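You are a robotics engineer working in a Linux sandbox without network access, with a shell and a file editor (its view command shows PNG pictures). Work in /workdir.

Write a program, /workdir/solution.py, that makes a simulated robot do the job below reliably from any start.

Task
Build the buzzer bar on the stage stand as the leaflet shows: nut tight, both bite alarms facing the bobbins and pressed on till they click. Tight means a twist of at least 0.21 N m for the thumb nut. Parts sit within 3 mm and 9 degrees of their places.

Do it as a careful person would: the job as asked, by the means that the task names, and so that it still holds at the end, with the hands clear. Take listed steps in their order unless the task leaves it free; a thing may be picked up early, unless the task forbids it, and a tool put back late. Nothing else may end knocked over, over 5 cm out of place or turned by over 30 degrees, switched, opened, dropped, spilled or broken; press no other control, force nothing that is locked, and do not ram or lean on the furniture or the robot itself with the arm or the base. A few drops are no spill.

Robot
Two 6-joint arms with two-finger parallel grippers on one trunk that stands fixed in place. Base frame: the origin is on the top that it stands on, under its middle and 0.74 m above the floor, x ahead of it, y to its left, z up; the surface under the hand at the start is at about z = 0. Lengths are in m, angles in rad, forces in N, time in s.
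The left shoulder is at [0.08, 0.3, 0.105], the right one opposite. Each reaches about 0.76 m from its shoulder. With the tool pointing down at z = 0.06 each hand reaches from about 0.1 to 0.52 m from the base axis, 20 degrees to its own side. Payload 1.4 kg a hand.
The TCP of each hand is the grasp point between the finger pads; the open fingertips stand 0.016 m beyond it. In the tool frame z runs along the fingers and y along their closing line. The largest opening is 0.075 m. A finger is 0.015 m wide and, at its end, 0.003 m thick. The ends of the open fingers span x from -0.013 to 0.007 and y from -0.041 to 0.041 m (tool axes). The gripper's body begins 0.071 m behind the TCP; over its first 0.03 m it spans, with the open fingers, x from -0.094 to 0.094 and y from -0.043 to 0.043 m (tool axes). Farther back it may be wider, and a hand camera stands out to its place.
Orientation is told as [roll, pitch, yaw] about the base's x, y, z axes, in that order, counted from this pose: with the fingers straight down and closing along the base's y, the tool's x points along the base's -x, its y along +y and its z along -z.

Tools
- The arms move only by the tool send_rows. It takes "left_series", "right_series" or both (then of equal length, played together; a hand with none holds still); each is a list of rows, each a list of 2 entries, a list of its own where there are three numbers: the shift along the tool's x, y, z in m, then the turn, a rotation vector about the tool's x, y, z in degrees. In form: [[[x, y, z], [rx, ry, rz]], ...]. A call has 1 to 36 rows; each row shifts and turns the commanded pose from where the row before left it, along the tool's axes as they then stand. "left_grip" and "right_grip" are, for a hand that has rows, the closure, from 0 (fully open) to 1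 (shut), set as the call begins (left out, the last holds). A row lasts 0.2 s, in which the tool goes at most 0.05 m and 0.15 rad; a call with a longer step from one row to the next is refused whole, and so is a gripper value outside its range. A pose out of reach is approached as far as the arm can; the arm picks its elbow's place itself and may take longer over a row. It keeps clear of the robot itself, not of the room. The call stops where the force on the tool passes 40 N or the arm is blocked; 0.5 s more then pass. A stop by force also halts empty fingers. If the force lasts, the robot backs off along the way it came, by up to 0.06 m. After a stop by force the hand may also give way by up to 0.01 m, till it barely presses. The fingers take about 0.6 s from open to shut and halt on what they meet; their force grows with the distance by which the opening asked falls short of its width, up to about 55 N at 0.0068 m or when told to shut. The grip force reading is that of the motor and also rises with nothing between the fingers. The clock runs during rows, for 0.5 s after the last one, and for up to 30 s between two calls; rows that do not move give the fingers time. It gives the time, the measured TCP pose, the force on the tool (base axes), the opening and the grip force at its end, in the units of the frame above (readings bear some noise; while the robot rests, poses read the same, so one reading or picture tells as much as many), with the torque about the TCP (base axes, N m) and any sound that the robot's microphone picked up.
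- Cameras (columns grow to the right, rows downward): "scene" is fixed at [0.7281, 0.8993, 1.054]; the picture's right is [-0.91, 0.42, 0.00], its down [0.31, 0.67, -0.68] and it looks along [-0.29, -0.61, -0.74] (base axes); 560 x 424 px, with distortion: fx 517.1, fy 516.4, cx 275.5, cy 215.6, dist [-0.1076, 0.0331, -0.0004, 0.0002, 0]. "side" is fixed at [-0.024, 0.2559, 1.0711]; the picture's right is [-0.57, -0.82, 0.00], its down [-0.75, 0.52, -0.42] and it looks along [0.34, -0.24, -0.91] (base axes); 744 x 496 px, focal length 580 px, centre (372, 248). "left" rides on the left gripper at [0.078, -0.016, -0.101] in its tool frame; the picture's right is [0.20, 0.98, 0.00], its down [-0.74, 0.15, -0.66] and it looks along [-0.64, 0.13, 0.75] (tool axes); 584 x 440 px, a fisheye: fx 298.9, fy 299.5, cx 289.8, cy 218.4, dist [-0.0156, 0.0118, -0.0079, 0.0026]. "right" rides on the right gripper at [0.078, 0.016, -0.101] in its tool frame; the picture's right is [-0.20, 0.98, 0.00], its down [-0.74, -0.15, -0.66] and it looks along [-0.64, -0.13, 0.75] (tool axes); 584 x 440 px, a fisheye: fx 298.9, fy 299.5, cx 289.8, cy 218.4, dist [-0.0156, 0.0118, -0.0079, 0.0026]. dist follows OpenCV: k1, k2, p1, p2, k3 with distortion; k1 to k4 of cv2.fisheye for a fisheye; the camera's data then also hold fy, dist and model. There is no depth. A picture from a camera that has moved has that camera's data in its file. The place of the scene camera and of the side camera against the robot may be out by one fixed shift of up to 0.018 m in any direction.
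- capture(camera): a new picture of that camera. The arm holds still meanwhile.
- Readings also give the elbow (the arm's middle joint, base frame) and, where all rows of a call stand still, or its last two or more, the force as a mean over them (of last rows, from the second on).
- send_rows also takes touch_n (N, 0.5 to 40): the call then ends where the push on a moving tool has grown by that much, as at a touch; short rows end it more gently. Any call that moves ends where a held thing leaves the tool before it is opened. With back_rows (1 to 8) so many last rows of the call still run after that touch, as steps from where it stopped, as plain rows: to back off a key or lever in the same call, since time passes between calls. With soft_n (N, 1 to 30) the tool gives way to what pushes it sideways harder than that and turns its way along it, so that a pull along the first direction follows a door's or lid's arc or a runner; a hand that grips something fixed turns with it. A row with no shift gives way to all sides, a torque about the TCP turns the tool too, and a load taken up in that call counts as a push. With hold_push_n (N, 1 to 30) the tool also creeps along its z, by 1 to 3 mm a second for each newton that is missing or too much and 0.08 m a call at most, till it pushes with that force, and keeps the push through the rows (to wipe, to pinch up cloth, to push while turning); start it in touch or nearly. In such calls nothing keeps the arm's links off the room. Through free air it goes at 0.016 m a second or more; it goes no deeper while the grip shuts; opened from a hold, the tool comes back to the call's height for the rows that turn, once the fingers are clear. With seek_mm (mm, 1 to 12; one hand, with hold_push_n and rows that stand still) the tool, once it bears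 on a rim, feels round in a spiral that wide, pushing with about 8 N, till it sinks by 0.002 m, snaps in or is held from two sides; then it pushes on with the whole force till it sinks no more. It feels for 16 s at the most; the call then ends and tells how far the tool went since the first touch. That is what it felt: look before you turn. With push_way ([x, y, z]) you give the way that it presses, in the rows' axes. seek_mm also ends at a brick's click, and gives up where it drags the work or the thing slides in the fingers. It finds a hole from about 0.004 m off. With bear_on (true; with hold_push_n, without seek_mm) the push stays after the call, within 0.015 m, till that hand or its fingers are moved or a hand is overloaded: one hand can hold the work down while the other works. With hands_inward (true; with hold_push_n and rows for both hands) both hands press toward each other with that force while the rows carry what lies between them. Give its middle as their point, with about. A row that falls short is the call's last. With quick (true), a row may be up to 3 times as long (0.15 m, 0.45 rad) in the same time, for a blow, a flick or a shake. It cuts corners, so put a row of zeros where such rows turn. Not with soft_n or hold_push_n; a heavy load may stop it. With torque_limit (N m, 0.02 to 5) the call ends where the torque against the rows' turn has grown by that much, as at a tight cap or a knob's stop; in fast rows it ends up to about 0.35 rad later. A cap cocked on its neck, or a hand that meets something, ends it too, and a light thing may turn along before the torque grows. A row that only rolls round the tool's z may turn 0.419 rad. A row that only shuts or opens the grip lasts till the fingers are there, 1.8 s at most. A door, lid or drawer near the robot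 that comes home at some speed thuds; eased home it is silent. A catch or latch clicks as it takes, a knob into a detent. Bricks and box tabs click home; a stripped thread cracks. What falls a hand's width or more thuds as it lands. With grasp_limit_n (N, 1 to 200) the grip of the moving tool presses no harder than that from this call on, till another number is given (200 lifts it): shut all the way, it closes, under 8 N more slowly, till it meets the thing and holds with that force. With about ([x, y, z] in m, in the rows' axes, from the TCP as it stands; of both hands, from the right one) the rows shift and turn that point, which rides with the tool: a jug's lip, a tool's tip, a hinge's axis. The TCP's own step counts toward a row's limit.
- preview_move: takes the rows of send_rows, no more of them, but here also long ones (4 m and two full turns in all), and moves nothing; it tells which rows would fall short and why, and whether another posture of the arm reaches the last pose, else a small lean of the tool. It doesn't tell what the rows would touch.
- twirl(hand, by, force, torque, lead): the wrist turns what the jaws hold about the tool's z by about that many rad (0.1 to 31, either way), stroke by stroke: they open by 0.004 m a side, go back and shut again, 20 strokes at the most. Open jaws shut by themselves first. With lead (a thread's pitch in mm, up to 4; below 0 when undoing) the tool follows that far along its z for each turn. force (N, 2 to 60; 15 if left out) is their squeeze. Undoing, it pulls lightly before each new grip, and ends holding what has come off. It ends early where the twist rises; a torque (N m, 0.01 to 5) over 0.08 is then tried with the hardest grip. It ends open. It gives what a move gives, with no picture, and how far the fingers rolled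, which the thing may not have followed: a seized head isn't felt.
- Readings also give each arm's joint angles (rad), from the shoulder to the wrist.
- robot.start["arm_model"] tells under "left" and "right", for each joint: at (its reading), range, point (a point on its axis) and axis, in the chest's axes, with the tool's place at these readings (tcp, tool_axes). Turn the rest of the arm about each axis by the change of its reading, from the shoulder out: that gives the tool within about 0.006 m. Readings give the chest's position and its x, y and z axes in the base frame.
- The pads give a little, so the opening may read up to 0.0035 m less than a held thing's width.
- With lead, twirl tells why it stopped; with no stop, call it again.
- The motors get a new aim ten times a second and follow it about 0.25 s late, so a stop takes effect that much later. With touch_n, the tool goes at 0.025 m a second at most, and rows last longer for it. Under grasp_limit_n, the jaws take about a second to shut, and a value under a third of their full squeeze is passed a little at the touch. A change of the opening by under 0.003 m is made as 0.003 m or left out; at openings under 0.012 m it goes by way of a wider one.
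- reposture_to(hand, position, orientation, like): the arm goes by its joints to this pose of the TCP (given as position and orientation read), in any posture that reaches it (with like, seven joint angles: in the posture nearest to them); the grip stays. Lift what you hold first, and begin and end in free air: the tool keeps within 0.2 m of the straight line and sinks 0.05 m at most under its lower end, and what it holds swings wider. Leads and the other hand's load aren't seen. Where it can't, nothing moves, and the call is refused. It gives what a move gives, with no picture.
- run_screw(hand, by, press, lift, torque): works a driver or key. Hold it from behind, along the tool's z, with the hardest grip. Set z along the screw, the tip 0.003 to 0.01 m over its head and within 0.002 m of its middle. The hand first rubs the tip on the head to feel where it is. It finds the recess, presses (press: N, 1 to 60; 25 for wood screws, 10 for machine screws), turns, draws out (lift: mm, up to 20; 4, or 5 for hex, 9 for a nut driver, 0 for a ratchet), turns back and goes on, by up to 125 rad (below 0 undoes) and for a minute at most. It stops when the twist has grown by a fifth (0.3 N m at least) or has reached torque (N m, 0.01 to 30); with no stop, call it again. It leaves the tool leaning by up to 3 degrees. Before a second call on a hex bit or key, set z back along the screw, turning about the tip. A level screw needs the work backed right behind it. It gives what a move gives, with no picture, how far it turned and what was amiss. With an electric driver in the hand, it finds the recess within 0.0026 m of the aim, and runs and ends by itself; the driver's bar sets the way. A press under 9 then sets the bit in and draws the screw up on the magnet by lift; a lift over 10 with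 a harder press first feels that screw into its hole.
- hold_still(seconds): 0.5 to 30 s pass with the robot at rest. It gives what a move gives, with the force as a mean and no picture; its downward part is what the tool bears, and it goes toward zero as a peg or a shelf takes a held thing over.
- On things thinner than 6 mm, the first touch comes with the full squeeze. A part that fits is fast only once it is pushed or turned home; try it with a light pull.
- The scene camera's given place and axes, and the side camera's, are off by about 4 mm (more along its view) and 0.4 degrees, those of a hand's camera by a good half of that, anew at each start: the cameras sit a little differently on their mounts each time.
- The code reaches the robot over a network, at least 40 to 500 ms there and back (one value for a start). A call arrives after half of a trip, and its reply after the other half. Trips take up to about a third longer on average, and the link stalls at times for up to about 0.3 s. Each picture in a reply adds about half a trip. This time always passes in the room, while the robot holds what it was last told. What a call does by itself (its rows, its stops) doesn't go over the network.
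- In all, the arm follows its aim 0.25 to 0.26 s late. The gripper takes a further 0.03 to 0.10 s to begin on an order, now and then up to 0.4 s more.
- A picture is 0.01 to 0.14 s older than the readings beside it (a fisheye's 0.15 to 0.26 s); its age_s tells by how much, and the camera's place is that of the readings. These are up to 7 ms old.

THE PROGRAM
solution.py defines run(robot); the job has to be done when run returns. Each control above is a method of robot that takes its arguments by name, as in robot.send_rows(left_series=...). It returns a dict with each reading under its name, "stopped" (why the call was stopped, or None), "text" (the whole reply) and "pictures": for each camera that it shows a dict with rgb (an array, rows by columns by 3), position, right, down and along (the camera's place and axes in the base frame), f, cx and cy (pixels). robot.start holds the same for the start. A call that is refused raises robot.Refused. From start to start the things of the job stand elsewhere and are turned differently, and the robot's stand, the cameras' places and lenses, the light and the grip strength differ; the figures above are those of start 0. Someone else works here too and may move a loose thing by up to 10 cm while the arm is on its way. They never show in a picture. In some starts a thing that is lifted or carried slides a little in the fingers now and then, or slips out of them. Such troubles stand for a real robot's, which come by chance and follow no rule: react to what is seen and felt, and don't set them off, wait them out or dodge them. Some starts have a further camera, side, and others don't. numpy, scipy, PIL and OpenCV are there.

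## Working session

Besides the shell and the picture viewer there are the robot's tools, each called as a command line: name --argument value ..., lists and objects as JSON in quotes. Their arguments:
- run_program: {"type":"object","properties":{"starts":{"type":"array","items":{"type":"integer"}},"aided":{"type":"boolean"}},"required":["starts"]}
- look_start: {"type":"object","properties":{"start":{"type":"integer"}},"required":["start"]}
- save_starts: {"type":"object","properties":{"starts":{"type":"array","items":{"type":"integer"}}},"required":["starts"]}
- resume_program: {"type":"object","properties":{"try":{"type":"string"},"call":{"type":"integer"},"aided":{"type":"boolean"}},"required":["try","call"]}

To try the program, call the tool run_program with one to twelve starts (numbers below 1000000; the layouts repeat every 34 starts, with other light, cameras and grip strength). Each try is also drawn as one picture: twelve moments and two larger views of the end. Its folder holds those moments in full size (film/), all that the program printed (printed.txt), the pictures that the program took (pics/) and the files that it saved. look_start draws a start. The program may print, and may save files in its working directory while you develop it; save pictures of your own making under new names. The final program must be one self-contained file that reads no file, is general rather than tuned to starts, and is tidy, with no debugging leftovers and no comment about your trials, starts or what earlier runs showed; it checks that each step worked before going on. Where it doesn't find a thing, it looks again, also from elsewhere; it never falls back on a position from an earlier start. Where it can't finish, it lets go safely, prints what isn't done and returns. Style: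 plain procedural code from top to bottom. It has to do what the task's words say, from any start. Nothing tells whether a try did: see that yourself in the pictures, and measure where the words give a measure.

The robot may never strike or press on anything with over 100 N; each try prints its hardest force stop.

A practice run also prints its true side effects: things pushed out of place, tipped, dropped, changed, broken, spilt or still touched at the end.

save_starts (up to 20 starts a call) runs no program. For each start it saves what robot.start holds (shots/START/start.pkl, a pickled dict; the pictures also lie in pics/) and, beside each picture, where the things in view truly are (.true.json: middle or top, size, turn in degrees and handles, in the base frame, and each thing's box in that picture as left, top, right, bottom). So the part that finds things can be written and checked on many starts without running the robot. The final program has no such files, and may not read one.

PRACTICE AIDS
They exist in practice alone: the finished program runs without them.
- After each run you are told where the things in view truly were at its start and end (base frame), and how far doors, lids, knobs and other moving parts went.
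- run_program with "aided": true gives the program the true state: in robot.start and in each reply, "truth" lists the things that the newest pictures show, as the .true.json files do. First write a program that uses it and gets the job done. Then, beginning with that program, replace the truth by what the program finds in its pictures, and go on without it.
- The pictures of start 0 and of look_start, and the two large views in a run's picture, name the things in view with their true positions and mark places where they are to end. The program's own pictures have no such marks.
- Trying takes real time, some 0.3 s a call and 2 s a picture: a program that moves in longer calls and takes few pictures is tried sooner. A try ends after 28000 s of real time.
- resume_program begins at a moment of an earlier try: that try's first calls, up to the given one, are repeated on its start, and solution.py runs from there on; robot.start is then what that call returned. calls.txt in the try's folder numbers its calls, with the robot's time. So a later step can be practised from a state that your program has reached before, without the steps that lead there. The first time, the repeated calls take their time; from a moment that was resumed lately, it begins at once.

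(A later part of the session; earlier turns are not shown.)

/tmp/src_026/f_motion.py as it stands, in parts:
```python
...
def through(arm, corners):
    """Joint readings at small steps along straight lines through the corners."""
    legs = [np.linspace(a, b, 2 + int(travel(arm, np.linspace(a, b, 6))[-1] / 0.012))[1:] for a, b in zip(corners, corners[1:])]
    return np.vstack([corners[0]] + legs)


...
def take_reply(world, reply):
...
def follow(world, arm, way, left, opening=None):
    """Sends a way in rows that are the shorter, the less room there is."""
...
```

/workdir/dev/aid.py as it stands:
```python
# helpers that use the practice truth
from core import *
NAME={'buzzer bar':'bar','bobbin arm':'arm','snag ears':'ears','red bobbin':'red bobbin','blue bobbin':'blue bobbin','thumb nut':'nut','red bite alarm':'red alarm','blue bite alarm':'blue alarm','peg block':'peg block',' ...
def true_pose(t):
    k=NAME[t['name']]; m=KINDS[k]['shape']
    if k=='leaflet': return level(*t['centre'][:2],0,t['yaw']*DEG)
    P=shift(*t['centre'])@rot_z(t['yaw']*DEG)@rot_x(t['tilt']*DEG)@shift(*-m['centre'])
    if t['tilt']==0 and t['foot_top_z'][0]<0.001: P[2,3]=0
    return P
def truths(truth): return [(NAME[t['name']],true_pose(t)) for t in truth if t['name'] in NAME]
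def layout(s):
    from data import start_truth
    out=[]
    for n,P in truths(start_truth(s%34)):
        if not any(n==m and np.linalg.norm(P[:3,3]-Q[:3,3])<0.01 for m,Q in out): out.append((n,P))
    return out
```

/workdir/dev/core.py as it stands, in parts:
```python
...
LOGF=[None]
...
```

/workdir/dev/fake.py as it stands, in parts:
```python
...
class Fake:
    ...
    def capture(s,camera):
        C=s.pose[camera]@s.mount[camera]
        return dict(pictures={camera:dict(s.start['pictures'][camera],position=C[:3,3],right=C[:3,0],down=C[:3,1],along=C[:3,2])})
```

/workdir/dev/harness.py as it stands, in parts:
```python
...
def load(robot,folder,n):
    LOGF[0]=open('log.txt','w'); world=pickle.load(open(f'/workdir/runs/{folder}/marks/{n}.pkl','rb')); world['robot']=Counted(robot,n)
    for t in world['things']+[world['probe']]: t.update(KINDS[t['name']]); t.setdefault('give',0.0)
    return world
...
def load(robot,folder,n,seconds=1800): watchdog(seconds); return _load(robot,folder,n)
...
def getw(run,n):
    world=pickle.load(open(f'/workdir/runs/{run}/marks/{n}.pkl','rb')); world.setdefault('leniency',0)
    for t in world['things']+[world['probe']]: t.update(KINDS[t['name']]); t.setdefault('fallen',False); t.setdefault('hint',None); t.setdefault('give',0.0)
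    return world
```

```bash
cd /workdir; cp /tmp/solution_026.py solution.py; ls runs/027_start143/pics; cat runs/027_start143/printed.txt | head -5
```

```text
449_scene.json
449_scene.png
450_side.json
450_side.png
451_right.json
451_right.png
t: 764.6
left_position: [0.592, 0.1886, 0.0548]
left_orientation: [-0.263, -0.867, 1.423]
left_ft_force: [5.2, -2.4, 1.2]
left_mean force: [-1.3, 1.19, -0.37]
```

```bash
cd /workdir; python3 - <<'E'
import cv2,numpy as np,json
out=[]
for n in ('449_scene','450_side'):
    im=cv2.imread(f'runs/027_start143/pics/{n}.png'); d=json.load(open(f'runs/027_start143/pics/{n}.json'))
    P=np.array([0.38,0.17,0.2])-d['position']; x,y,z=P@d['right'],P@d['down'],P@d['along']
    u,v=int(d['f']*x/z+d['cx']),int(d['f']*y/z+d['cy'])
    c=im[max(v-110,0):v+110,max(u-110,0):u+110]; out.append(cv2.resize(c,(700,700),interpolation=cv2.INTER_CUBIC))
cv2.imwrite('pics/a.png',np.hstack(out))
E
```

```text
(no output)
```

View /workdir/pics/a.png

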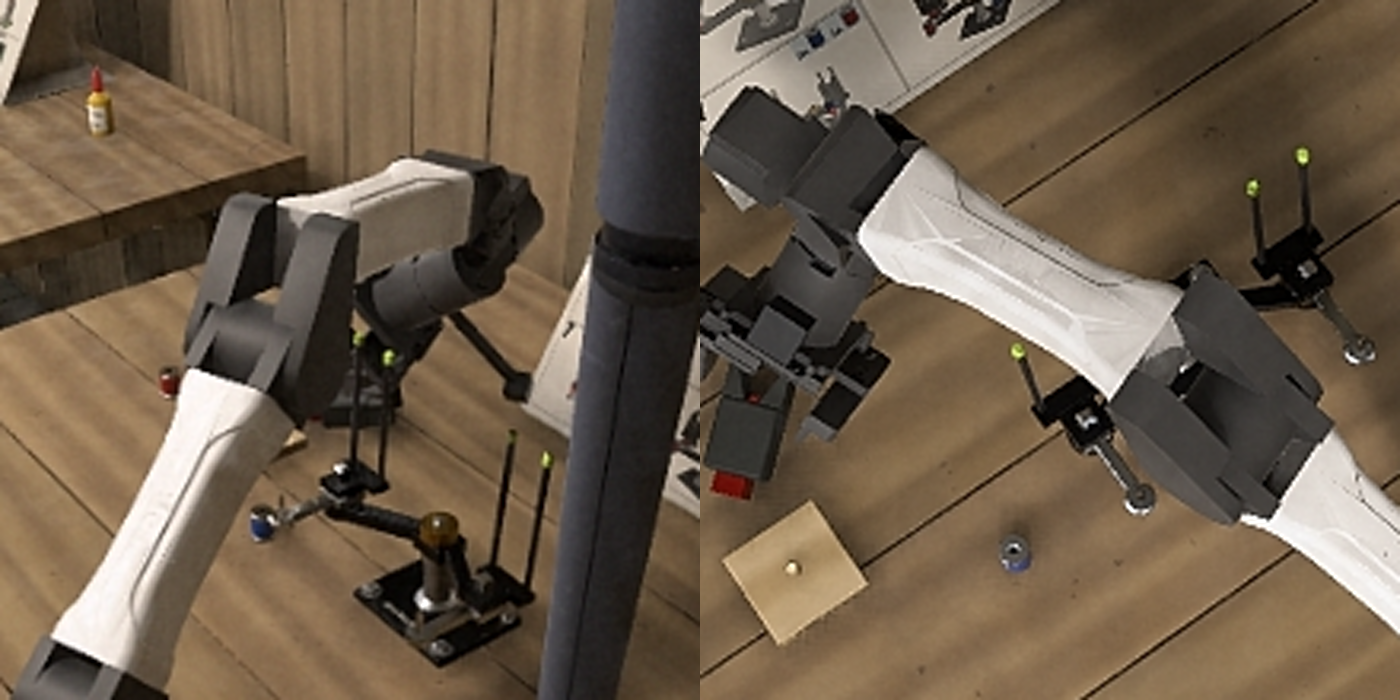

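```bash
cd /workdir; cat > solution.py <<'E'
def run(robot):
    for k in range(4):
        r = robot.capture(camera="left")
        p = r["pictures"]["left"]
        print(r.get("t"), p["position"], p["along"], p.get("age_s"))
        if k:
            robot.hold_still(seconds=1)
E
```

```text
(no output)
```

resume_program --try "026_start143" --call 397

```text
start 143: the program ran to its end; ended at 770 s after 7 calls; force stops 0; side effects: none; picture: runs/028_start143/film.png
truly, at the start (base frame, m): buzzer bar middle [0.271, 0.318, 0.022], turned -98.0 degrees; bobbin arm middle [0.507, 0.055, 0.014], turned 159.0 degrees; snag ears middle [0.414, 0.022, 0.06], turned 159.0 degrees; red bobbin middle [0.629, 0.385, 0.014], turned 176.0 degrees; bobbin arm middle [0.086, 0.158, 0.014], turned 34.0 degrees; snag ears middle [0.25, -0.291, 0.06], turned -58.0 degrees; blue bobbin middle [0.411, 0.248, 0.014], turned 166.0 degrees; thumb nut middle [0.405, -0.104, 0.006], turned -154.0 degrees; red bite alarm middle [0.601, 0.198, 0.016], turned -5.0 degrees; blue bite alarm middle [0.011, -0.134, 0.016], turned 96.0 degrees; peg block middle [0.552, 0.283, 0.012], turned -135.0 degrees; leaflet middle [0.567, -0.175, 0.133], turned -134.0 degrees; peg block middle [0.096, -0.135, 0.012], turned -136.0 degrees
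truly, at the end (base frame, m): buzzer bar middle [0.322, 0.103, 0.084], turned -135.0 degrees; bobbin arm middle [0.352, 0.192, 0.09], turned -135.0 degrees; snag ears middle [0.381, 0.164, 0.144], turned -135.0 degrees; red bobbin middle [0.629, 0.385, 0.014], turned 176.0 degrees; bobbin arm middle [0.232, 0.072, 0.09], turned -135.0 degrees; snag ears middle [0.261, 0.043, 0.144], turned -135.0 degrees; blue bobbin middle [0.411, 0.248, 0.014], turned 166.0 degrees; thumb nut middle [0.332, 0.092, 0.082], turned -14.0 degrees; red bite alarm middle [0.601, 0.198, 0.016], turned -5.0 degrees; blue bite alarm middle [0.011, -0.134, 0.016], turned 96.0 degrees; peg block middle [0.552, 0.283, 0.012], turned -135.0 degrees; peg block middle [0.096, -0.135, 0.012], turned -136.0 degrees; leaflet middle [0.567, -0.175, 0.133], turned -134.0 degrees
None [0.5631 0.0645 0.0604] [ 0.214   0.9768 -0.0045] 0.187
None [0.563  0.0645 0.0603] [ 0.2141  0.9768 -0.0044] 0.184
None [0.5623 0.0648 0.0589] [ 0.2141  0.9768 -0.0029] 0.179
None [0.5623 0.0648 0.0589] [ 0.2141  0.9768 -0.0029] 0.185
```

```bash
cd /workdir; cp /tmp/solution_026.py solution.py; ls runs/028_start143/pics; python3 - <<'E'
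import cv2,numpy as np,glob
fs=sorted(glob.glob('runs/028_start143/pics/*left.png')); ims=[cv2.imread(f) for f in fs]
g=[np.float32(cv2.cvtColor(i,cv2.COLOR_BGR2GRAY))[0:260,150:450] for i in ims]
for a in g[1:]: print(cv2.phaseCorrelate(g[0],a))
cv2.imwrite('pics/a.png',np.hstack([ims[0],ims[-1]]))
E
```

```text
450_left.json
450_left.png
451_left.json
451_left.png
453_left.json
453_left.png
455_left.json
455_left.png
((-0.037231195627981606, 0.047361491898044505), 0.601224870375645)
((0.01922287727956018, 0.06793236603198238), 0.34484206550503954)
((0.05611677212476707, 0.10129312434466442), 0.3382263501014239)
```

View /workdir/pics/a.png

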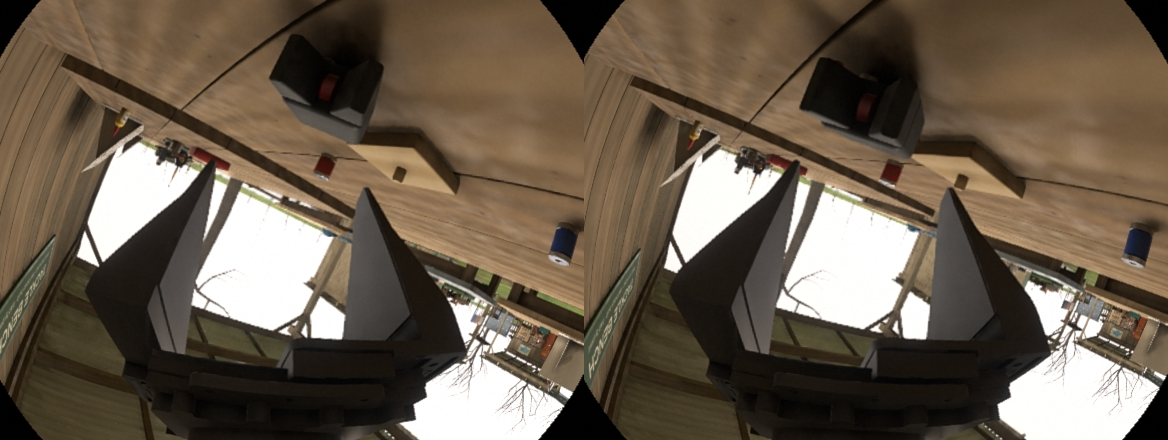

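```bash
cd /workdir; cat runs/028_start143/calls.txt | tail -9; python3 - <<'E'
import cv2,numpy as np,glob
fs=sorted(glob.glob('runs/028_start143/pics/*left.png')); ims=[cv2.imread(f)[:260,130:584] for f in fs]
import pickle
d=pickle.load(open('runs/026_start143/views/113.pkl','rb')); ims.append(cv2.imdecode(d['pic']['rgb'],1)[:260,130:584,::-1]); print(d['pic']['age_s'],d['pic']['position'])
d=pickle.load(open('runs/026_start143/views/120.pkl','rb')); ims.append(cv2.imdecode(d['pic']['rgb'],1)[:260,130:584,::-1]); print(d['pic']['age_s'],d['pic']['position'])
cv2.imwrite('pics/a.png',np.vstack([np.hstack(ims[:3]),np.hstack(ims[3:])]))
E
```

```text
396 758.9 s send_rows
397 764.6 s send_rows
398 764.7 s capture
399 765.0 s capture
400 766.7 s hold_still
401 766.8 s capture
402 768.6 s hold_still
403 768.7 s capture
404 770.4 s hold_still
0.197 [0.5631 0.0646 0.0604]
0.185 [0.5643 0.0647 0.06  ]
```

View /workdir/pics/a.png

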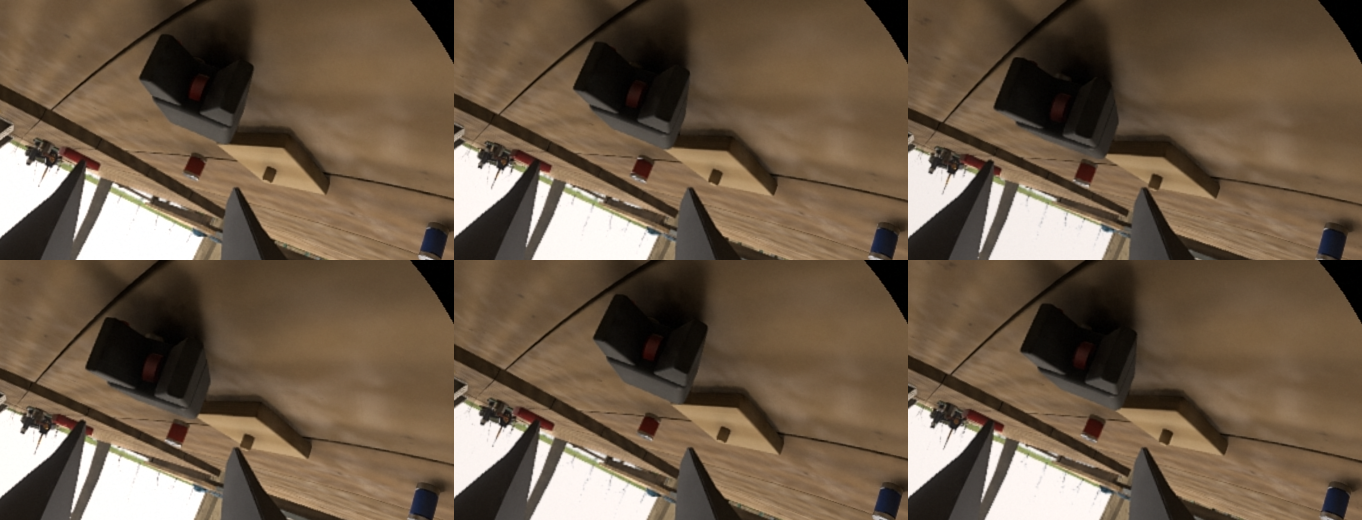

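```bash
cd /workdir; cat dev/core.py | head -40; cat > solution.py <<'E'
import sys; sys.path.insert(0,'/workdir/dev')
from harness import *
def run(robot):
    LOGF[0]=open('log.txt','w')
    world=getw('026_start143',395); world['robot']=robot; arm=world['arms']['left']
    take_reply(world,robot.hold_still(seconds=1)); arm['aim']=arm['read']; arm['offset']=np.zeros(6)
    q0=arm['q'].copy(); print(q0)
    up=np.array([0,-0.2,0.1,0,0,0])
    k=0
    for sw in (0.0,0.5,0.0):
        q=q0+[sw,0,0,0,0,0]
        way=through(arm,[arm['q'],arm['q']+up,q+up,q]); follow(world,arm,way,np.full(len(way),0.02))
        print(sw,world['reply']['left_position'],world['reply']['left_ft_force'],world['reply']['left_joint angles'])
        for j in range(3):
            p=robot.capture(camera='left')['pictures']['left']; print(p['position']); cv2.imwrite(f'c{k}.png',p['rgb'][...,::-1]); k+=1
            if j: r=robot.hold_still(seconds=1); take_reply(world,r); print(r['left_mean force'],r['left_ft_torque'])
E
```

```text
import glob as _g,pickle,sys,time,json
LOGF=[None]
def _fmt(a):
    if isinstance(a,dict) and 'share' in a: return '{'+' '.join(f'{k[:3]}={a[k]:.2f}' for k in('share','agreement','colour','seen','bare') if k in a)+f" len={a['length']:.0f} step={np.linalg.norm(a['step']):.1f}"+'}'
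    if isinstance(a,(float,np.floating)): return f'{a:.3f}'
    return str(a)
def LOG(*a):
    if LOGF[0]: print(*map(_fmt,a),file=LOGF[0],flush=True)
for _f in sorted(_g.glob('/workdir/src/[a-x]_*.py')): exec(compile(open(_f).read(),_f,'exec'))
np.set_printoptions(precision=3,suppress=True,linewidth=170)
def LOGVIEW(world,view): pass
def MARK(world,name): pass
def tilt_of(pose): return math.acos(np.clip(pose[2, 2], -1, 1))
```

resume_program --try "026_start143" --call 397

```text
start 143: the program ran to its end; ended at 788 s after 19 calls; force stops 0; side effects: none; picture: runs/029_start143/film.png
truly, at the start (base frame, m): buzzer bar middle [0.271, 0.318, 0.022], turned -98.0 degrees; bobbin arm middle [0.507, 0.055, 0.014], turned 159.0 degrees; snag ears middle [0.414, 0.022, 0.06], turned 159.0 degrees; red bobbin middle [0.629, 0.385, 0.014], turned 176.0 degrees; bobbin arm middle [0.086, 0.158, 0.014], turned 34.0 degrees; snag ears middle [0.25, -0.291, 0.06], turned -58.0 degrees; blue bobbin middle [0.411, 0.248, 0.014], turned 166.0 degrees; thumb nut middle [0.405, -0.104, 0.006], turned -154.0 degrees; red bite alarm middle [0.601, 0.198, 0.016], turned -5.0 degrees; blue bite alarm middle [0.011, -0.134, 0.016], turned 96.0 degrees; peg block middle [0.552, 0.283, 0.012], turned -135.0 degrees; leaflet middle [0.567, -0.175, 0.133], turned -134.0 degrees; peg block middle [0.096, -0.135, 0.012], turned -136.0 degrees
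truly, at the end (base frame, m): buzzer bar middle [0.322, 0.103, 0.084], turned -135.0 degrees; bobbin arm middle [0.352, 0.192, 0.09], turned -135.0 degrees; snag ears middle [0.381, 0.164, 0.144], turned -135.0 degrees; red bobbin middle [0.629, 0.385, 0.014], turned 176.0 degrees; bobbin arm middle [0.232, 0.072, 0.09], turned -135.0 degrees; snag ears middle [0.261, 0.043, 0.144], turned -135.0 degrees; blue bobbin middle [0.411, 0.248, 0.014], turned 166.0 degrees; thumb nut middle [0.332, 0.092, 0.082], turned -14.0 degrees; red bite alarm middle [0.601, 0.198, 0.016], turned -5.0 degrees; blue bite alarm middle [0.011, -0.134, 0.016], turned 96.0 degrees; peg block middle [0.552, 0.283, 0.012], turned -135.0 degrees; peg block middle [0.096, -0.135, 0.012], turned -136.0 degrees; leaflet middle [0.567, -0.175, 0.133], turned -134.0 degrees
[-0.394  1.133  0.487  1.41  -0.889 -1.639]
0.0 [0.5909, 0.1897, 0.0536] [7.8, -3.8, 0.8] [0.394, 1.119, 0.0, 0.517, 1.395, 2.466, 1.641]
[0.561 0.066 0.057]
[0.561 0.066 0.057]
[7.33, -3.76, 1.02] [0.01, 0.08, 0.01]
[0.561 0.066 0.057]
[6.57, -3.36, 0.9] [0.04, 0.11, -0.03]
0.5 [0.5769, 0.4562, 0.0557] [5.7, -0.1, 2.0] [-0.103, 1.098, 0.0, 0.548, 1.388, 2.463, 1.649]
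[0.612 0.333 0.061]
[0.612 0.333 0.061]
[4.76, -0.01, 1.82] [0.02, 0.09, 0.04]
[0.612 0.333 0.061]
[3.79, -0.04, 1.28] [-0.01, 0.05, -0.01]
0.0 [0.5906, 0.1886, 0.0554] [2.3, -1.9, 1.4] [0.398, 1.1, 0.0, 0.55, 1.375, 2.468, 1.646]
[0.561 0.064 0.061]
[0.561 0.064 0.061]
[2.65, -1.39, 1.97] [0.04, 0.02, -0.05]
[0.561 0.064 0.06 ]
[1.8, -0.89, 1.49] [-0.03, 0.04, 0.0]
```

```bash
cd /workdir; cp /tmp/solution_026.py solution.py; python3 - <<'E'
import cv2,numpy as np,glob
ims=[cv2.imread(f'runs/029_start143/c{k}.png')[:260,130:584] for k in range(9)]
cv2.imwrite('pics/a.png',np.vstack([np.hstack(ims[k:k+3]) for k in (0,3,6)]))
for k in (0,3,6):
    g=[cv2.cvtColor(i,cv2.COLOR_BGR2GRAY) for i in ims[k:k+3]]
    for a in g[1:]:
        f=cv2.calcOpticalFlowFarneback(g[0],a,None,0.5,4,21,3,5,1.2,0); print(k,np.percentile(np.linalg.norm(f[20:140],axis=-1),[50,90]))
E
```

```text
0 [0.10447586 6.45422311]
0 [0.09438374 6.68136172]
3 [0.00925206 0.16121038]
3 [0.01163963 0.2985525 ]
6 [0.01998238 0.14724261]
6 [0.040607   0.52475574]
```

View /workdir/pics/a.png

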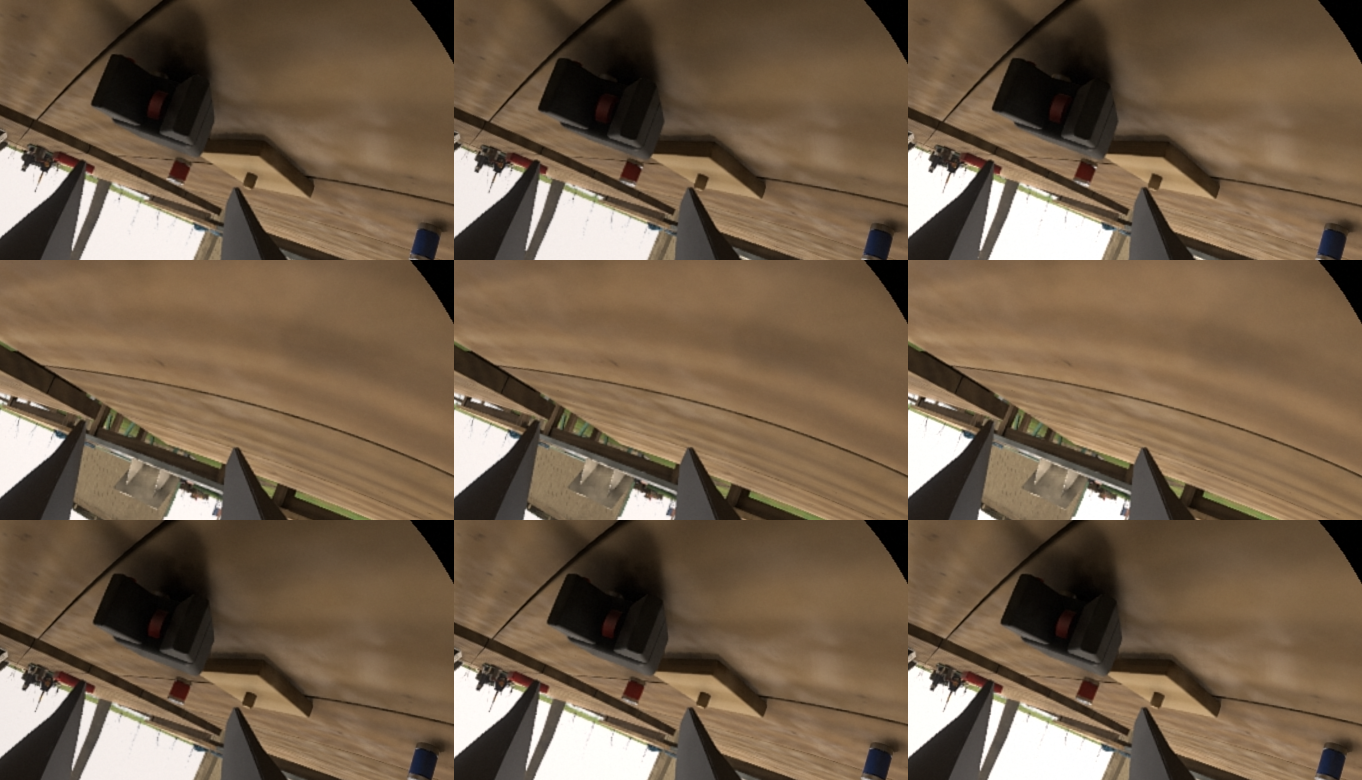

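```bash
cd /workdir; cat > solution.py <<'E'
import cv2,numpy as np
def run(robot):
    print({k:v for k,v in robot.start.items() if k not in('pictures','text','arm_model')})
    ims=[]
    for k in range(9):
        r=robot.capture(camera="left"); p=r["pictures"]["left"]
        im=p['rgb'].astype(float)[40:160,200:400]; red=(im[...,0]>1.7*im[...,1])&(im[...,0]>45)
        print(k,p['position'],p['along'],p['age_s'],np.argwhere(red).mean(0).round(1),red.sum(),[k for k in r if k!='pictures'][:6])
    print(r['text'])
E
```

```text
(no output)
```

resume_program --try "026_start143" --call 397

```text
start 143: the program ran to its end; ended at 767 s after 9 calls; force stops 0; side effects: none; picture: runs/030_start143/film.png
truly, at the start (base frame, m): buzzer bar middle [0.271, 0.318, 0.022], turned -98.0 degrees; bobbin arm middle [0.507, 0.055, 0.014], turned 159.0 degrees; snag ears middle [0.414, 0.022, 0.06], turned 159.0 degrees; red bobbin middle [0.629, 0.385, 0.014], turned 176.0 degrees; bobbin arm middle [0.086, 0.158, 0.014], turned 34.0 degrees; snag ears middle [0.25, -0.291, 0.06], turned -58.0 degrees; blue bobbin middle [0.411, 0.248, 0.014], turned 166.0 degrees; thumb nut middle [0.405, -0.104, 0.006], turned -154.0 degrees; red bite alarm middle [0.601, 0.198, 0.016], turned -5.0 degrees; blue bite alarm middle [0.011, -0.134, 0.016], turned 96.0 degrees; peg block middle [0.552, 0.283, 0.012], turned -135.0 degrees; leaflet middle [0.567, -0.175, 0.133], turned -134.0 degrees; peg block middle [0.096, -0.135, 0.012], turned -136.0 degrees
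truly, at the end (base frame, m): buzzer bar middle [0.322, 0.103, 0.084], turned -135.0 degrees; bobbin arm middle [0.352, 0.192, 0.09], turned -135.0 degrees; snag ears middle [0.381, 0.164, 0.144], turned -135.0 degrees; red bobbin middle [0.629, 0.385, 0.014], turned 176.0 degrees; bobbin arm middle [0.232, 0.072, 0.09], turned -135.0 degrees; snag ears middle [0.261, 0.043, 0.144], turned -135.0 degrees; blue bobbin middle [0.411, 0.248, 0.014], turned 166.0 degrees; thumb nut middle [0.332, 0.092, 0.082], turned -14.0 degrees; red bite alarm middle [0.601, 0.198, 0.016], turned -5.0 degrees; blue bite alarm middle [0.011, -0.134, 0.016], turned 96.0 degrees; peg block middle [0.552, 0.283, 0.012], turned -135.0 degrees; peg block middle [0.096, -0.135, 0.012], turned -136.0 degrees; leaflet middle [0.567, -0.175, 0.133], turned -134.0 degrees
{'stopped': None, 't': 764.6, 'left_position': [0.592, 0.1886, 0.0548], 'left_orientation': [-0.263, -0.867, 1.423], 'left_ft_force': [5.2, -2.4, 1.2], 'left_mean force': [-1.3, 1.19, -0.37], 'left_ft_torque': [0.0, 0.03, -0.04], 'left_grip_width': 0.0694, 'left_finger_force': 0.1, 'left_joint angles': [0.394, 1.131, 0.0, 0.487, 1.407, 2.461, 1.639], 'left_elbow': [0.2989, 0.201, 0.2172], 'right_position': [0.2275, -0.2101, 0.262], 'right_orientation': [0.018, -0.581, 0.497], 'right_ft_force': [0.0, -0.3, 1.6], 'right_mean force': [0.03, -0.27, 0.92], 'right_ft_torque': [-0.01, 0.01, 0.03], 'right_grip_width': 0.0749, 'right_finger_force': 0.0, 'right_joint angles': [0.469, -0.503, 0.0, 1.674, 1.389, 1.539, -0.023], 'right_elbow': [-0.0361, -0.3491, 0.3359], "left joints allow a turn about the tool's z of": [0.0, -0.349], 'chest position': [-0.0, -0.0002, 0.105], 'chest axes': [[1.0, 0.0, 0.0], [0.0, 1.0, 0.0], [0.0, 0.0, 1.0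]], 'stops so far': '1, the hardest at 50 N'}
0 [0.5631 0.0645 0.0604] [ 0.214   0.9768 -0.0045] 0.187 [87.5 64.2] 246 ['stopped', 'text', 'taken']
1 [0.563  0.0645 0.0603] [ 0.2141  0.9768 -0.0044] 0.184 [113.6   9.8] 56 ['stopped', 'text', 'taken']
2 [0.5624 0.0645 0.0591] [ 0.2144  0.9768 -0.0034] 0.181 [80.  64.9] 46 ['stopped', 'text', 'taken']
3 [0.5623 0.0646 0.0589] [ 0.2144  0.9768 -0.0032] 0.201 [119.   0.] 1 ['stopped', 'text', 'taken']
4 [0.5623 0.0646 0.0589] [ 0.2144  0.9768 -0.0032] 0.188 [119.   0.] 1 ['stopped', 'text', 'taken']
5 [0.5623 0.0646 0.0589] [ 0.2144  0.9768 -0.0032] 0.175 [69.8 78.1] 60 ['stopped', 'text', 'taken']
6 [0.5623 0.0646 0.0589] [ 0.2144  0.9768 -0.0032] 0.182 [119.   0.] 1 ['stopped', 'text', 'taken']
7 [0.5623 0.0646 0.0589] [ 0.2144  0.9768 -0.0032] 0.202 [119.   0.] 1 ['stopped', 'text', 'taken']
8 [0.5623 0.0646 0.0589] [ 0.2144  0.9768 -0.0032] 0.189 [74.9 72.8] 9 ['stopped', 'text', 'taken']
taken
```

```bash
cd /workdir; cp /tmp/solution_026.py solution.py; tail -11 runs/030_start143/calls.txt; python3 - <<'E'
import cv2,numpy as np,glob
fs=sorted(glob.glob('runs/030_start143/pics/*left.png')); ims=[cv2.imread(f) for f in fs]
g=[cv2.cvtColor(i,cv2.COLOR_BGR2GRAY) for i in ims]
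for a in g:
    print(np.argwhere(a[20:160,180:400]<45).mean(0).round(1))
E
grep -n "def make_view" -A32 src/d_edges.py
```

```text
396 758.9 s send_rows
397 764.6 s send_rows
398 764.7 s capture
399 765.0 s capture
400 765.2 s capture
401 765.4 s capture
402 765.6 s capture
403 765.9 s capture
404 766.1 s capture
405 766.3 s capture
406 766.5 s capture
[ 57.3 140.8]
[ 60.5 129.1]
[ 65.5 117.4]
[ 69.7 108.8]
[ 69.2 108.2]
[ 70.3 108.5]
[ 69.9 108.5]
[ 69.7 108.4]
[ 70.1 108.4]
21:def make_view(picture, camera, blockers):
22-    """A picture's colours against the table's, and for each pixel how far the robot lets it see."""
23-    rows, columns = picture["rgb"].shape[:2]
24-    rays = pixel_rays(picture, 4)
25-    ways = rays.reshape(-1, 3) @ camera[:3, :3].T
26-    free = np.minimum(cast(blockers, camera[:3, 3], ways)[0], 9).reshape(rays.shape[:2]).astype(np.float32)
27-    if picture.get("model") == "fisheye":
28-        free[rays[..., 2] < math.cos(1.0)] = 0
29-    small = cv2.resize(picture["rgb"], free.shape[::-1], interpolation=cv2.INTER_AREA).reshape(-1, 3).astype(np.float32)
30-    ground = camera[:2, 3] + ways[:, :2] * (camera[2, 3] / np.maximum(-ways[:, 2], 1e-3))[:, None]
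31-    red, green, blue = small.T
32-    woody = (free.ravel() > 8) & (red > 1.1 * green) & (green > 1.08 * blue) & (blue > 0.33 * red) & (red > 30)
33-    near = woody & (np.linalg.norm(ground - [0.33, 0.08], axis=1) < 0.45)
34-    chosen = small[near] if near.sum() > 300 else small[woody] if woody.sum() > 50 else np.array([[130.0, 95.0, 65.0]])
35-    bright = chosen.sum(1)
36-    table = np.median(chosen / bright[:, None], axis=0) * np.median(bright)
37-    mix = np.array([[1, 1, 1], [-3, 0, 3], [-1.5, 3, -1.5]]) / 3 / table
38-    tone = cv2.transform(picture["rgb"].astype(np.float32), mix.astype(np.float32))
39-    free = cv2.resize(cv2.erode(free, np.ones((3, 3))), None, fx=4, fy=4, interpolation=cv2.INTER_NEAREST)
40-    free = np.ascontiguousarray(free[:rows, :columns])
41-    free[:3] = free[-3:] = free[:, :3] = free[:, -3:] = 0
42-    return dict(picture=picture, tone=tone, free=free, blurred={})
43-
44-
45-def blurred(view, scale):
46-    scale = 0.7 * 1.5 ** round(math.log(max(scale, 0.7) / 0.7, 1.5))
47-    if scale not in view["blurred"]:
48-        view["blurred"][scale] = cv2.GaussianBlur(view["tone"], (0, 0), scale)
49-    return view["blurred"][scale]
50-
51-
52-def outline(view, shape, pose, others, most):
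53-    """The edge samples that a model at this pose (in the camera's frame) should show, and what they should look like."""
```

```bash
cd /workdir; grep -n "^found arm\|^hint arm\|^look\|seen arm\|vague arm" runs/026_start147/log.txt | cut -c1-200 | head -90; sed -n 1,20p src/d_edges.py; sed -n 185,272p src/d_edges.py
```

```text
1:look 1 left
11:found arm [0.295 0.407 0.602] [0. 0. 1.] 2.261 {sha=0.55 agr=0.50 col=0.00 see=1.00 bar=1.00 len=252 step=1.1}
12:look 2 right
23:found arm [ 0.644 -0.197 -2.909] [0. 0. 1.] 2.214 {sha=0.59 agr=0.37 col=0.00 see=1.00 bar=1.00 len=140 step=1.5}
24:look 3 left
34:found arm [0.3   0.408 0.593] [0. 0. 1.] 2.304 {sha=0.55 agr=0.53 col=0.00 see=1.00 bar=1.00 len=246 step=0.9}
35:look 4 right
46:hint arm [ 0.643 -0.199 -2.883] [0. 0. 1.] 1.200 {sha=0.58 agr=0.31 col=0.00 see=1.00 bar=1.00 len=145 step=1.2}
48:look 5 left
54:   vague arm True 0.375 21.405 -0.132 1.284 {sha=0.48 agr=0.22 col=0.00 see=0.28 bar=1.00 len=64 step=0.7}
60:look 6 right
69:look 7 left
73:   seen arm True 1.000 86.578 0.362 2.445 {sha=0.90 agr=0.95 col=0.00 see=1.00 bar=1.00 len=418 step=2.0}
75:look 8 right
86:look 9 right
88:   seen arm True 1.000 61.309 0.004 2.347 {sha=0.55 agr=0.64 col=0.00 see=1.00 bar=1.00 len=211 step=2.3}
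94:look 10 right
98:look 11 right
102:look 12 left
106:   seen arm True 0.577 34.072 -0.068 1.327 {sha=0.51 agr=0.46 col=0.00 see=0.43 bar=1.00 len=127 step=1.1}
109:hint arm [ 0.636 -0.198 -2.948] [0. 0. 1.] 1.093 {sha=0.58 agr=0.15 col=0.00 see=1.00 bar=1.00 len=160 step=1.5}
111:look 13 right
121:look 14 right
123:hint arm [ 0.637 -0.203 -3.037] [0. 0. 1.] 1.158 {sha=0.44 agr=0.55 col=0.00 see=1.00 bar=1.00 len=459 step=1.8}
125:look 15 left
126:   seen arm True 1.000 133.273 0.194 3.527 {sha=0.73 agr=0.94 col=0.00 see=1.00 bar=1.00 len=535 step=3.3}
127:hint arm [0.397 0.697 2.713] [ 0.    -0.276 -0.961] 0.811 {sha=0.55 agr=0.94 col=0.00 see=0.86 bar=1.00 len=210 step=6.1}
129:look 16 left
130:found arm [0.296 0.65  0.845] [-0.94   0.071 -0.335] 1.859 {sha=0.56 agr=0.93 col=0.00 see=1.00 bar=1.00 len=378 step=7.8}
132:look 17 right
134:   seen arm True 1.000 50.179 0.027 1.263 {sha=0.57 agr=0.76 col=0.00 see=1.00 bar=1.00 len=194 step=2.1}
145:look 18 right
154:look 19 left
159:look 20 right
162:look 21 right
167:look 22 left
169:   seen arm True 0.606 56.006 0.388 1.551 {sha=0.93 agr=0.91 col=0.00 see=0.42 bar=1.00 len=150 step=2.5}
170:   vague arm True 0.308 25.174 -0.311 2.281 {sha=0.23 agr=0.82 col=0.00 see=0.49 bar=1.00 len=94 step=2.7}
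173:look 23 left
174:   seen arm True 0.423 56.104 -0.057 1.779 {sha=0.51 agr=0.50 col=0.00 see=0.61 bar=1.00 len=185 step=1.5}
175:   seen arm True 0.952 90.674 0.010 3.318 {sha=0.55 agr=0.91 col=0.00 see=0.95 bar=1.00 len=370 step=3.1}
177:look 24 left
178:   vague arm False 1.000 92.962 -0.399 2.493 {sha=0.14 agr=0.80 col=0.00 see=1.00 bar=1.00 len=397 step=1.6}
179:hint arm [0.316 0.652 1.351] [-0.94   0.071 -0.335] 1.029 {sha=0.53 agr=0.92 col=0.00 see=1.00 bar=1.00 len=449 step=2.8}
181:look 25 left
182:   vague arm False 1.000 110.811 -0.520 2.506 {sha=0.02 agr=0.98 col=0.00 see=1.00 bar=1.00 len=421 step=1.8}
183:hint arm [0.148 0.641 3.145] [ 0.998  0.07  -0.001] 0.916 {sha=0.50 agr=0.96 col=0.00 see=1.00 bar=1.00 len=326 step=3.7}
185:look 26 left
186:hint arm [ 0.167  0.652 -0.003] [-0.998  0.07  -0.001] 1.054 {sha=0.45 agr=0.68 col=0.00 see=1.00 bar=1.00 len=481 step=3.9}
188:look 27 left
189:   vague arm False 0.404 84.987 -0.537 2.389 {sha=0.00 agr=1.00 col=0.00 see=0.25 bar=1.00 len=88 step=0.1}
190:hint arm [0.153 0.628 0.363] [-0.94   0.071 -0.335] 0.939 {sha=0.54 agr=0.96 col=0.00 see=1.00 bar=1.00 len=253 step=6.6}
192:look 28 left
193:found arm [ 0.067  0.653 -3.121] [ 0.998  0.07  -0.001] 2.174 {sha=0.62 agr=0.98 col=0.00 see=0.77 bar=1.00 len=290 step=2.8}
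195:look 29 left
196:   vague arm False 1.000 93.093 -0.576 2.981 {sha=0.11 agr=-0.30 col=0.00 see=1.00 bar=1.00 len=394 step=2.4}
197:hint arm [0.053 0.711 2.524] [ 0.94   0.071 -0.335] 0.843 {sha=0.55 agr=0.86 col=0.00 see=1.00 bar=1.00 len=417 step=7.4}
199:look 30 left
200:   seen arm True 1.000 126.236 0.013 3.563 {sha=0.55 agr=0.85 col=0.00 see=1.00 bar=1.00 len=530 step=2.6}
202:look 31 left
203:   vague arm False 0.846 66.437 -0.355 2.363 {sha=0.34 agr=-0.32 col=0.00 see=0.75 bar=1.00 len=273 step=3.3}
204:found arm [ 0.009  0.664 -1.517] [-0.94   0.071 -0.335] 2.007 {sha=0.60 agr=0.86 col=0.00 see=0.71 bar=1.00 len=342 step=3.5}
206:look 32 left
207:   seen arm True 0.442 75.377 -0.057 3.464 {sha=0.59 agr=-0.04 col=0.00 see=0.61 bar=1.00 len=301 step=4.2}
209:look 33 left
210:   vague arm False 1.000 115.551 -0.443 4.749 {sha=0.31 agr=-0.74 col=0.00 see=1.00 bar=1.00 len=431 step=2.1}
211:hint arm [0.019 0.666 1.788] [ 0.94   0.071 -0.335] 0.917 {sha=0.47 agr=0.86 col=0.00 see=1.00 bar=1.00 len=378 step=2.0}
213:look 34 left
214:   vague arm False 0.356 44.104 -0.474 5.967 {sha=0.18 agr=-0.06 col=0.00 see=0.38 bar=1.00 len=170 step=2.2}
216:look 35 right
219:   seen arm True 1.000 60.656 -0.080 4.663 {sha=0.51 agr=0.35 col=0.00 see=1.00 bar=1.00 len=234 step=1.2}
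226:look 36 left
227:   vague arm False 0.904 117.767 -0.352 4.599 {sha=0.21 agr=0.58 col=0.00 see=0.90 bar=1.00 len=395 step=2.9}
228:found arm [ 0.099  0.645 -3.105] [ 0.998  0.07  -0.001] 2.143 {sha=0.55 agr=0.92 col=0.00 see=0.93 bar=1.00 len=459 step=4.3}
230:look 37 right
232:   seen arm True 0.385 24.805 0.090 1.252 {sha=0.66 agr=0.47 col=0.00 see=0.48 bar=1.00 len=103 step=1.0}
239:look 38 left
241:   seen arm True 1.000 102.061 -0.149 10.241 {sha=0.44 agr=0.36 col=0.00 see=1.00 bar=1.00 len=473 step=3.4}
243:look 39 left
244:   seen arm True 0.981 98.931 -0.150 2.857 {sha=0.40 agr=0.65 col=0.00 see=0.97 bar=1.00 len=417 step=3.0}
254:look 40 left
258:   seen arm True 1.000 44.343 0.202 1.181 {sha=0.74 agr=0.82 col=0.00 see=1.00 bar=1.00 len=174 step=2.6}
266:look 41 left
270:   seen arm True 0.933 40.614 0.210 0.864 {sha=0.75 agr=0.78 col=0.00 see=0.93 bar=1.00 len=172 step=2.1}
279:look 42 left
283:   seen arm True 0.808 32.827 0.224 0.915 {sha=0.76 agr=0.75 col=0.00 see=0.78 bar=1.00 len=147 step=2.1}
295:look 43 left
304:look 44 right
309:   seen arm True 0.692 23.139 0.081 0.988 {sha=0.62 agr=0.70 col=0.00 see=0.57 bar=1.00 len=92 step=1.1}
315:look 45 left


# ---------------------------------------------------------------- fitting a model to a picture

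# Each paint against the table's colour: lightness, blueness and greenness, and how much they vary.
PAINT_TONE = np.array([[1.0, 0.0, 0.0], [0.2, 0.1, 0.0], [0.5, 0.3, 0.0], [1.0, 0.35, 0.0], [0.55, -0.7, -0.4],
                       [0.9, 1.3, -0.1], [0.7, -0.7, 0.25], [1.1, -0.3, 0.6], [1.45, 0.05, 0.05], [1.9, 0.7, 0.0],
                       [0.45, 0.25, 0.0]])
PAINT_SPREAD = np.array([[0.2, 0.05, 0.03], [0.1, 0.1, 0.03], [0.2, 0.15, 0.03], [0.7, 0.25, 0.05], [0.3, 0.3, 0.15],
                         [0.5, 0.5, 0.15], [0.5, 0.3, 0.1], [0.5, 0.4, 0.2], [0.2, 0.1, 0.06], [0.7, 0.4, 0.1],
                         [0.25, 0.15, 0.03]])
CHANNEL_GAIN = np.array([1.0, 1.3, 2.0], np.float32)


def pixel_rays(picture, step):
    rows, columns = picture["rgb"].shape[:2]
    grid = np.stack(np.meshgrid(np.arange(0, columns, step), np.arange(0, rows, step)), -1) + (step - 1) / 2
    return rays_of(picture, grid)


        worth = marks["weight"] * seen * np.minimum(marks["span"], 10)
        for width in widths:
            found, sure = match_edges(places, strengths, slopes @ (step - start), width)
            weights = worth * sure / 10 / 0.6 ** 2
            facts = slopes.T @ (slopes * weights[:, None])
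            pull = slopes.T @ (weights * (found + slopes @ start))
            step = np.linalg.solve(facts + np.eye(6), pull)
    if worth.sum() < 12:
        return None
    share = worth @ sure / worth.sum()
    whole = marks["weight"] @ np.minimum(marks["span"], 10)
    return dict(step=step, facts=facts, pull=pull, share=share, length=worth.sum(), seen=worth.sum() / whole, bare=marks["bare"],
                merit=(share - 0.5) * math.sqrt(worth.sum() / whole) - 0.004 * step @ step,
                pose=moved(pose, (root @ step)[None])[0])


def fit_model(view, shape, pose, others, root, rng):
    """The best fit of a model near a pose in the camera's frame; the root tells how far it may be off."""
    marks = outline(view, shape, pose, others, 90)
    if len(marks["at"]) < 8:
        return None
    fits = [polish(view, shape, pose, others, root, step) for step in search_steps(view, marks, pose, root, rng)]
    return max((fit for fit in fits if fit), key=lambda fit: fit["merit"], default=None)


# ---------------------------------------------------------------- telling paints apart

# Each paint's log lightness, blueness and greenness against the table near it, and how much they vary.
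PAINT_HUE = np.array([[-0.05, 0.0, 0.0], [-1.9, 0.1, -0.02], [-1.0, 0.2, -0.02], [-0.25, 0.26, -0.04], [-0.9, -1.1, -0.5],
                      [-0.8, 1.1, -0.28], [-0.85, -0.87, 0.23], [0.0, -0.25, 0.45], [0.3, 0.02, 0.02], [0.6, 0.41, -0.07]])
PAINT_RANGE = np.array([[0.16, 0.05, 0.018], [0.65, 0.25, 0.06], [0.6, 0.22, 0.045], [0.55, 0.17, 0.035], [0.7, 0.45, 0.18],
                        [0.7, 0.4, 0.11], [0.45, 0.25, 0.08], [0.45, 0.22, 0.12], [0.13, 0.06, 0.018], [0.4, 0.09, 0.025]])


def evidence(view):
    """For each paint, how strongly each pixel speaks for it (up to 1) or against it (down to -1)."""
    if "evidence" not in view:
        tone = blurred(view, 0.7)
        light = np.maximum(tone[..., 0], 0.02)
        hue = [np.log(light), tone[..., 1] / (light + 0.1), tone[..., 2] / (light + 0.1)]
        woody = np.float32((np.abs(hue[1]) < 0.1) & (np.abs(hue[0] + 0.3) < 0.9))
        small = [cv2.resize(a, None, fx=0.125, fy=0.125, interpolation=cv2.INTER_AREA) for a in (hue[0] * woody, woody)]
        ground = cv2.GaussianBlur(small[0], (0, 0), 6) / (cv2.GaussianBlur(small[1], (0, 0), 6) + 0.02)
        hue[0] = hue[0] - cv2.resize(ground, light.shape[::-1])
        odds = np.array([-sum(2.5 * np.log1p(((a - m) / (2 * s)) ** 2) + math.log(s) for a, m, s in zip(hue, mean.tolist(), spread.tolist()))
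                         for mean, spread in zip(PAINT_HUE, PAINT_RANGE)])
        odds[0] = np.maximum(odds[0], odds[PAINT["wood"]] - 2)
        odds[STEEL] = np.maximum(odds[STEEL], odds[PAINT["paper"]] - 1)
        rival = np.maximum(odds[0], odds.max(0) - 3)
        view["evidence"] = np.clip((odds - rival) / 2, -1, 1)
        view["evidence"][0] = np.clip((odds[0] - odds[1:].max(0)) / 2, -1, 1)
    return view["evidence"]


def agreement(view, shape, pose, others, up=None):
    """How well the colours agree, from -1 to 1, where a model at this pose (in the camera's frame) would show:
    over all of it, and on the paints that tell it from its like, of which a mere sliver never speaks against it.
    Given the way up, steel that mirrors the table hardly counts."""
    corners = project(view["picture"], carry(pose, shape["points"]))
    low, high = np.maximum(corners.min(0), 0), np.minimum(corners.max(0), np.array(view["free"].shape[::-1]) - 1)
    pixels = np.stack(np.meshgrid(*np.linspace(low, high, 48).T), -1).reshape(-1, 2)
    depth, paint, which = cast([(shape, pose)] + others, np.zeros(3), rays_of(view["picture"], pixels))
    shown = (which == 0) & (sample(view["free"], pixels) > depth)
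    if shown.sum() < 12:
        return 0.0, 0.0
    columns, rows = np.round(pixels[shown]).astype(int).T
    marks, paint = evidence(view)[:, rows, columns], paint[shown]
    weights = np.bincount(paint)[paint] ** -0.5
    if up is not None:
        weights[(paint == STEEL) & (mirrored((shape, pose), np.zeros(3), rays_of(view["picture"], pixels[shown])) @ up < 0)] *= 0.05
    side = 1.0 * (paint == RED) - (paint == BLUE)
    colour = side @ (np.maximum(marks[RED], 0) - np.maximum(marks[BLUE], 0)) / (np.abs(side).sum() + 10)
    colour = colour if np.abs(side).sum() > 60 else max(colour, 0.0)
    return weights @ marks[paint, np.arange(len(paint))] / weights.sum(), colour


def facing(view, pose, others):
    """How strongly the bright knobs and letters bear out (up to 1) or deny (down to -1) that an alarm at this pose
    (in the camera's frame) is the right way round."""
    toward = unit(carry(pose, [[0, 0, 0.04]])[0]) @ pose[:3, 1]
    at = carry(pose, np.stack(np.meshgrid(np.arange(-16, 17), -13.7 * np.sign(toward), np.arange(22, 57)), -1)[0] * MM)
    pixels, distance = project(view["picture"], at), np.linalg.norm(at, axis=-1)
    free = np.minimum(sample(view["free"], pixels), cast(others, np.zeros(3), unit(at).reshape(-1, 3))[0].reshape(distance.shape))
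    if abs(toward) < 0.3 or distance.mean() > 0.4 or (free > distance)[3:-3, 4:-4].mean() < 0.9:
        return 0.0
    face = np.log(sample(blurred(view, 0.7), pixels)[..., 0] + 0.08)
    bright = cv2.morphologyEx(face, cv2.MORPH_TOPHAT, np.ones((13, 13)))[4:-4, 5:-5]
    return toward * np.clip((min(np.percentile(half, 90) for half in np.split(bright, [12])) - 0.3) / 0.2, -1, 1)
```

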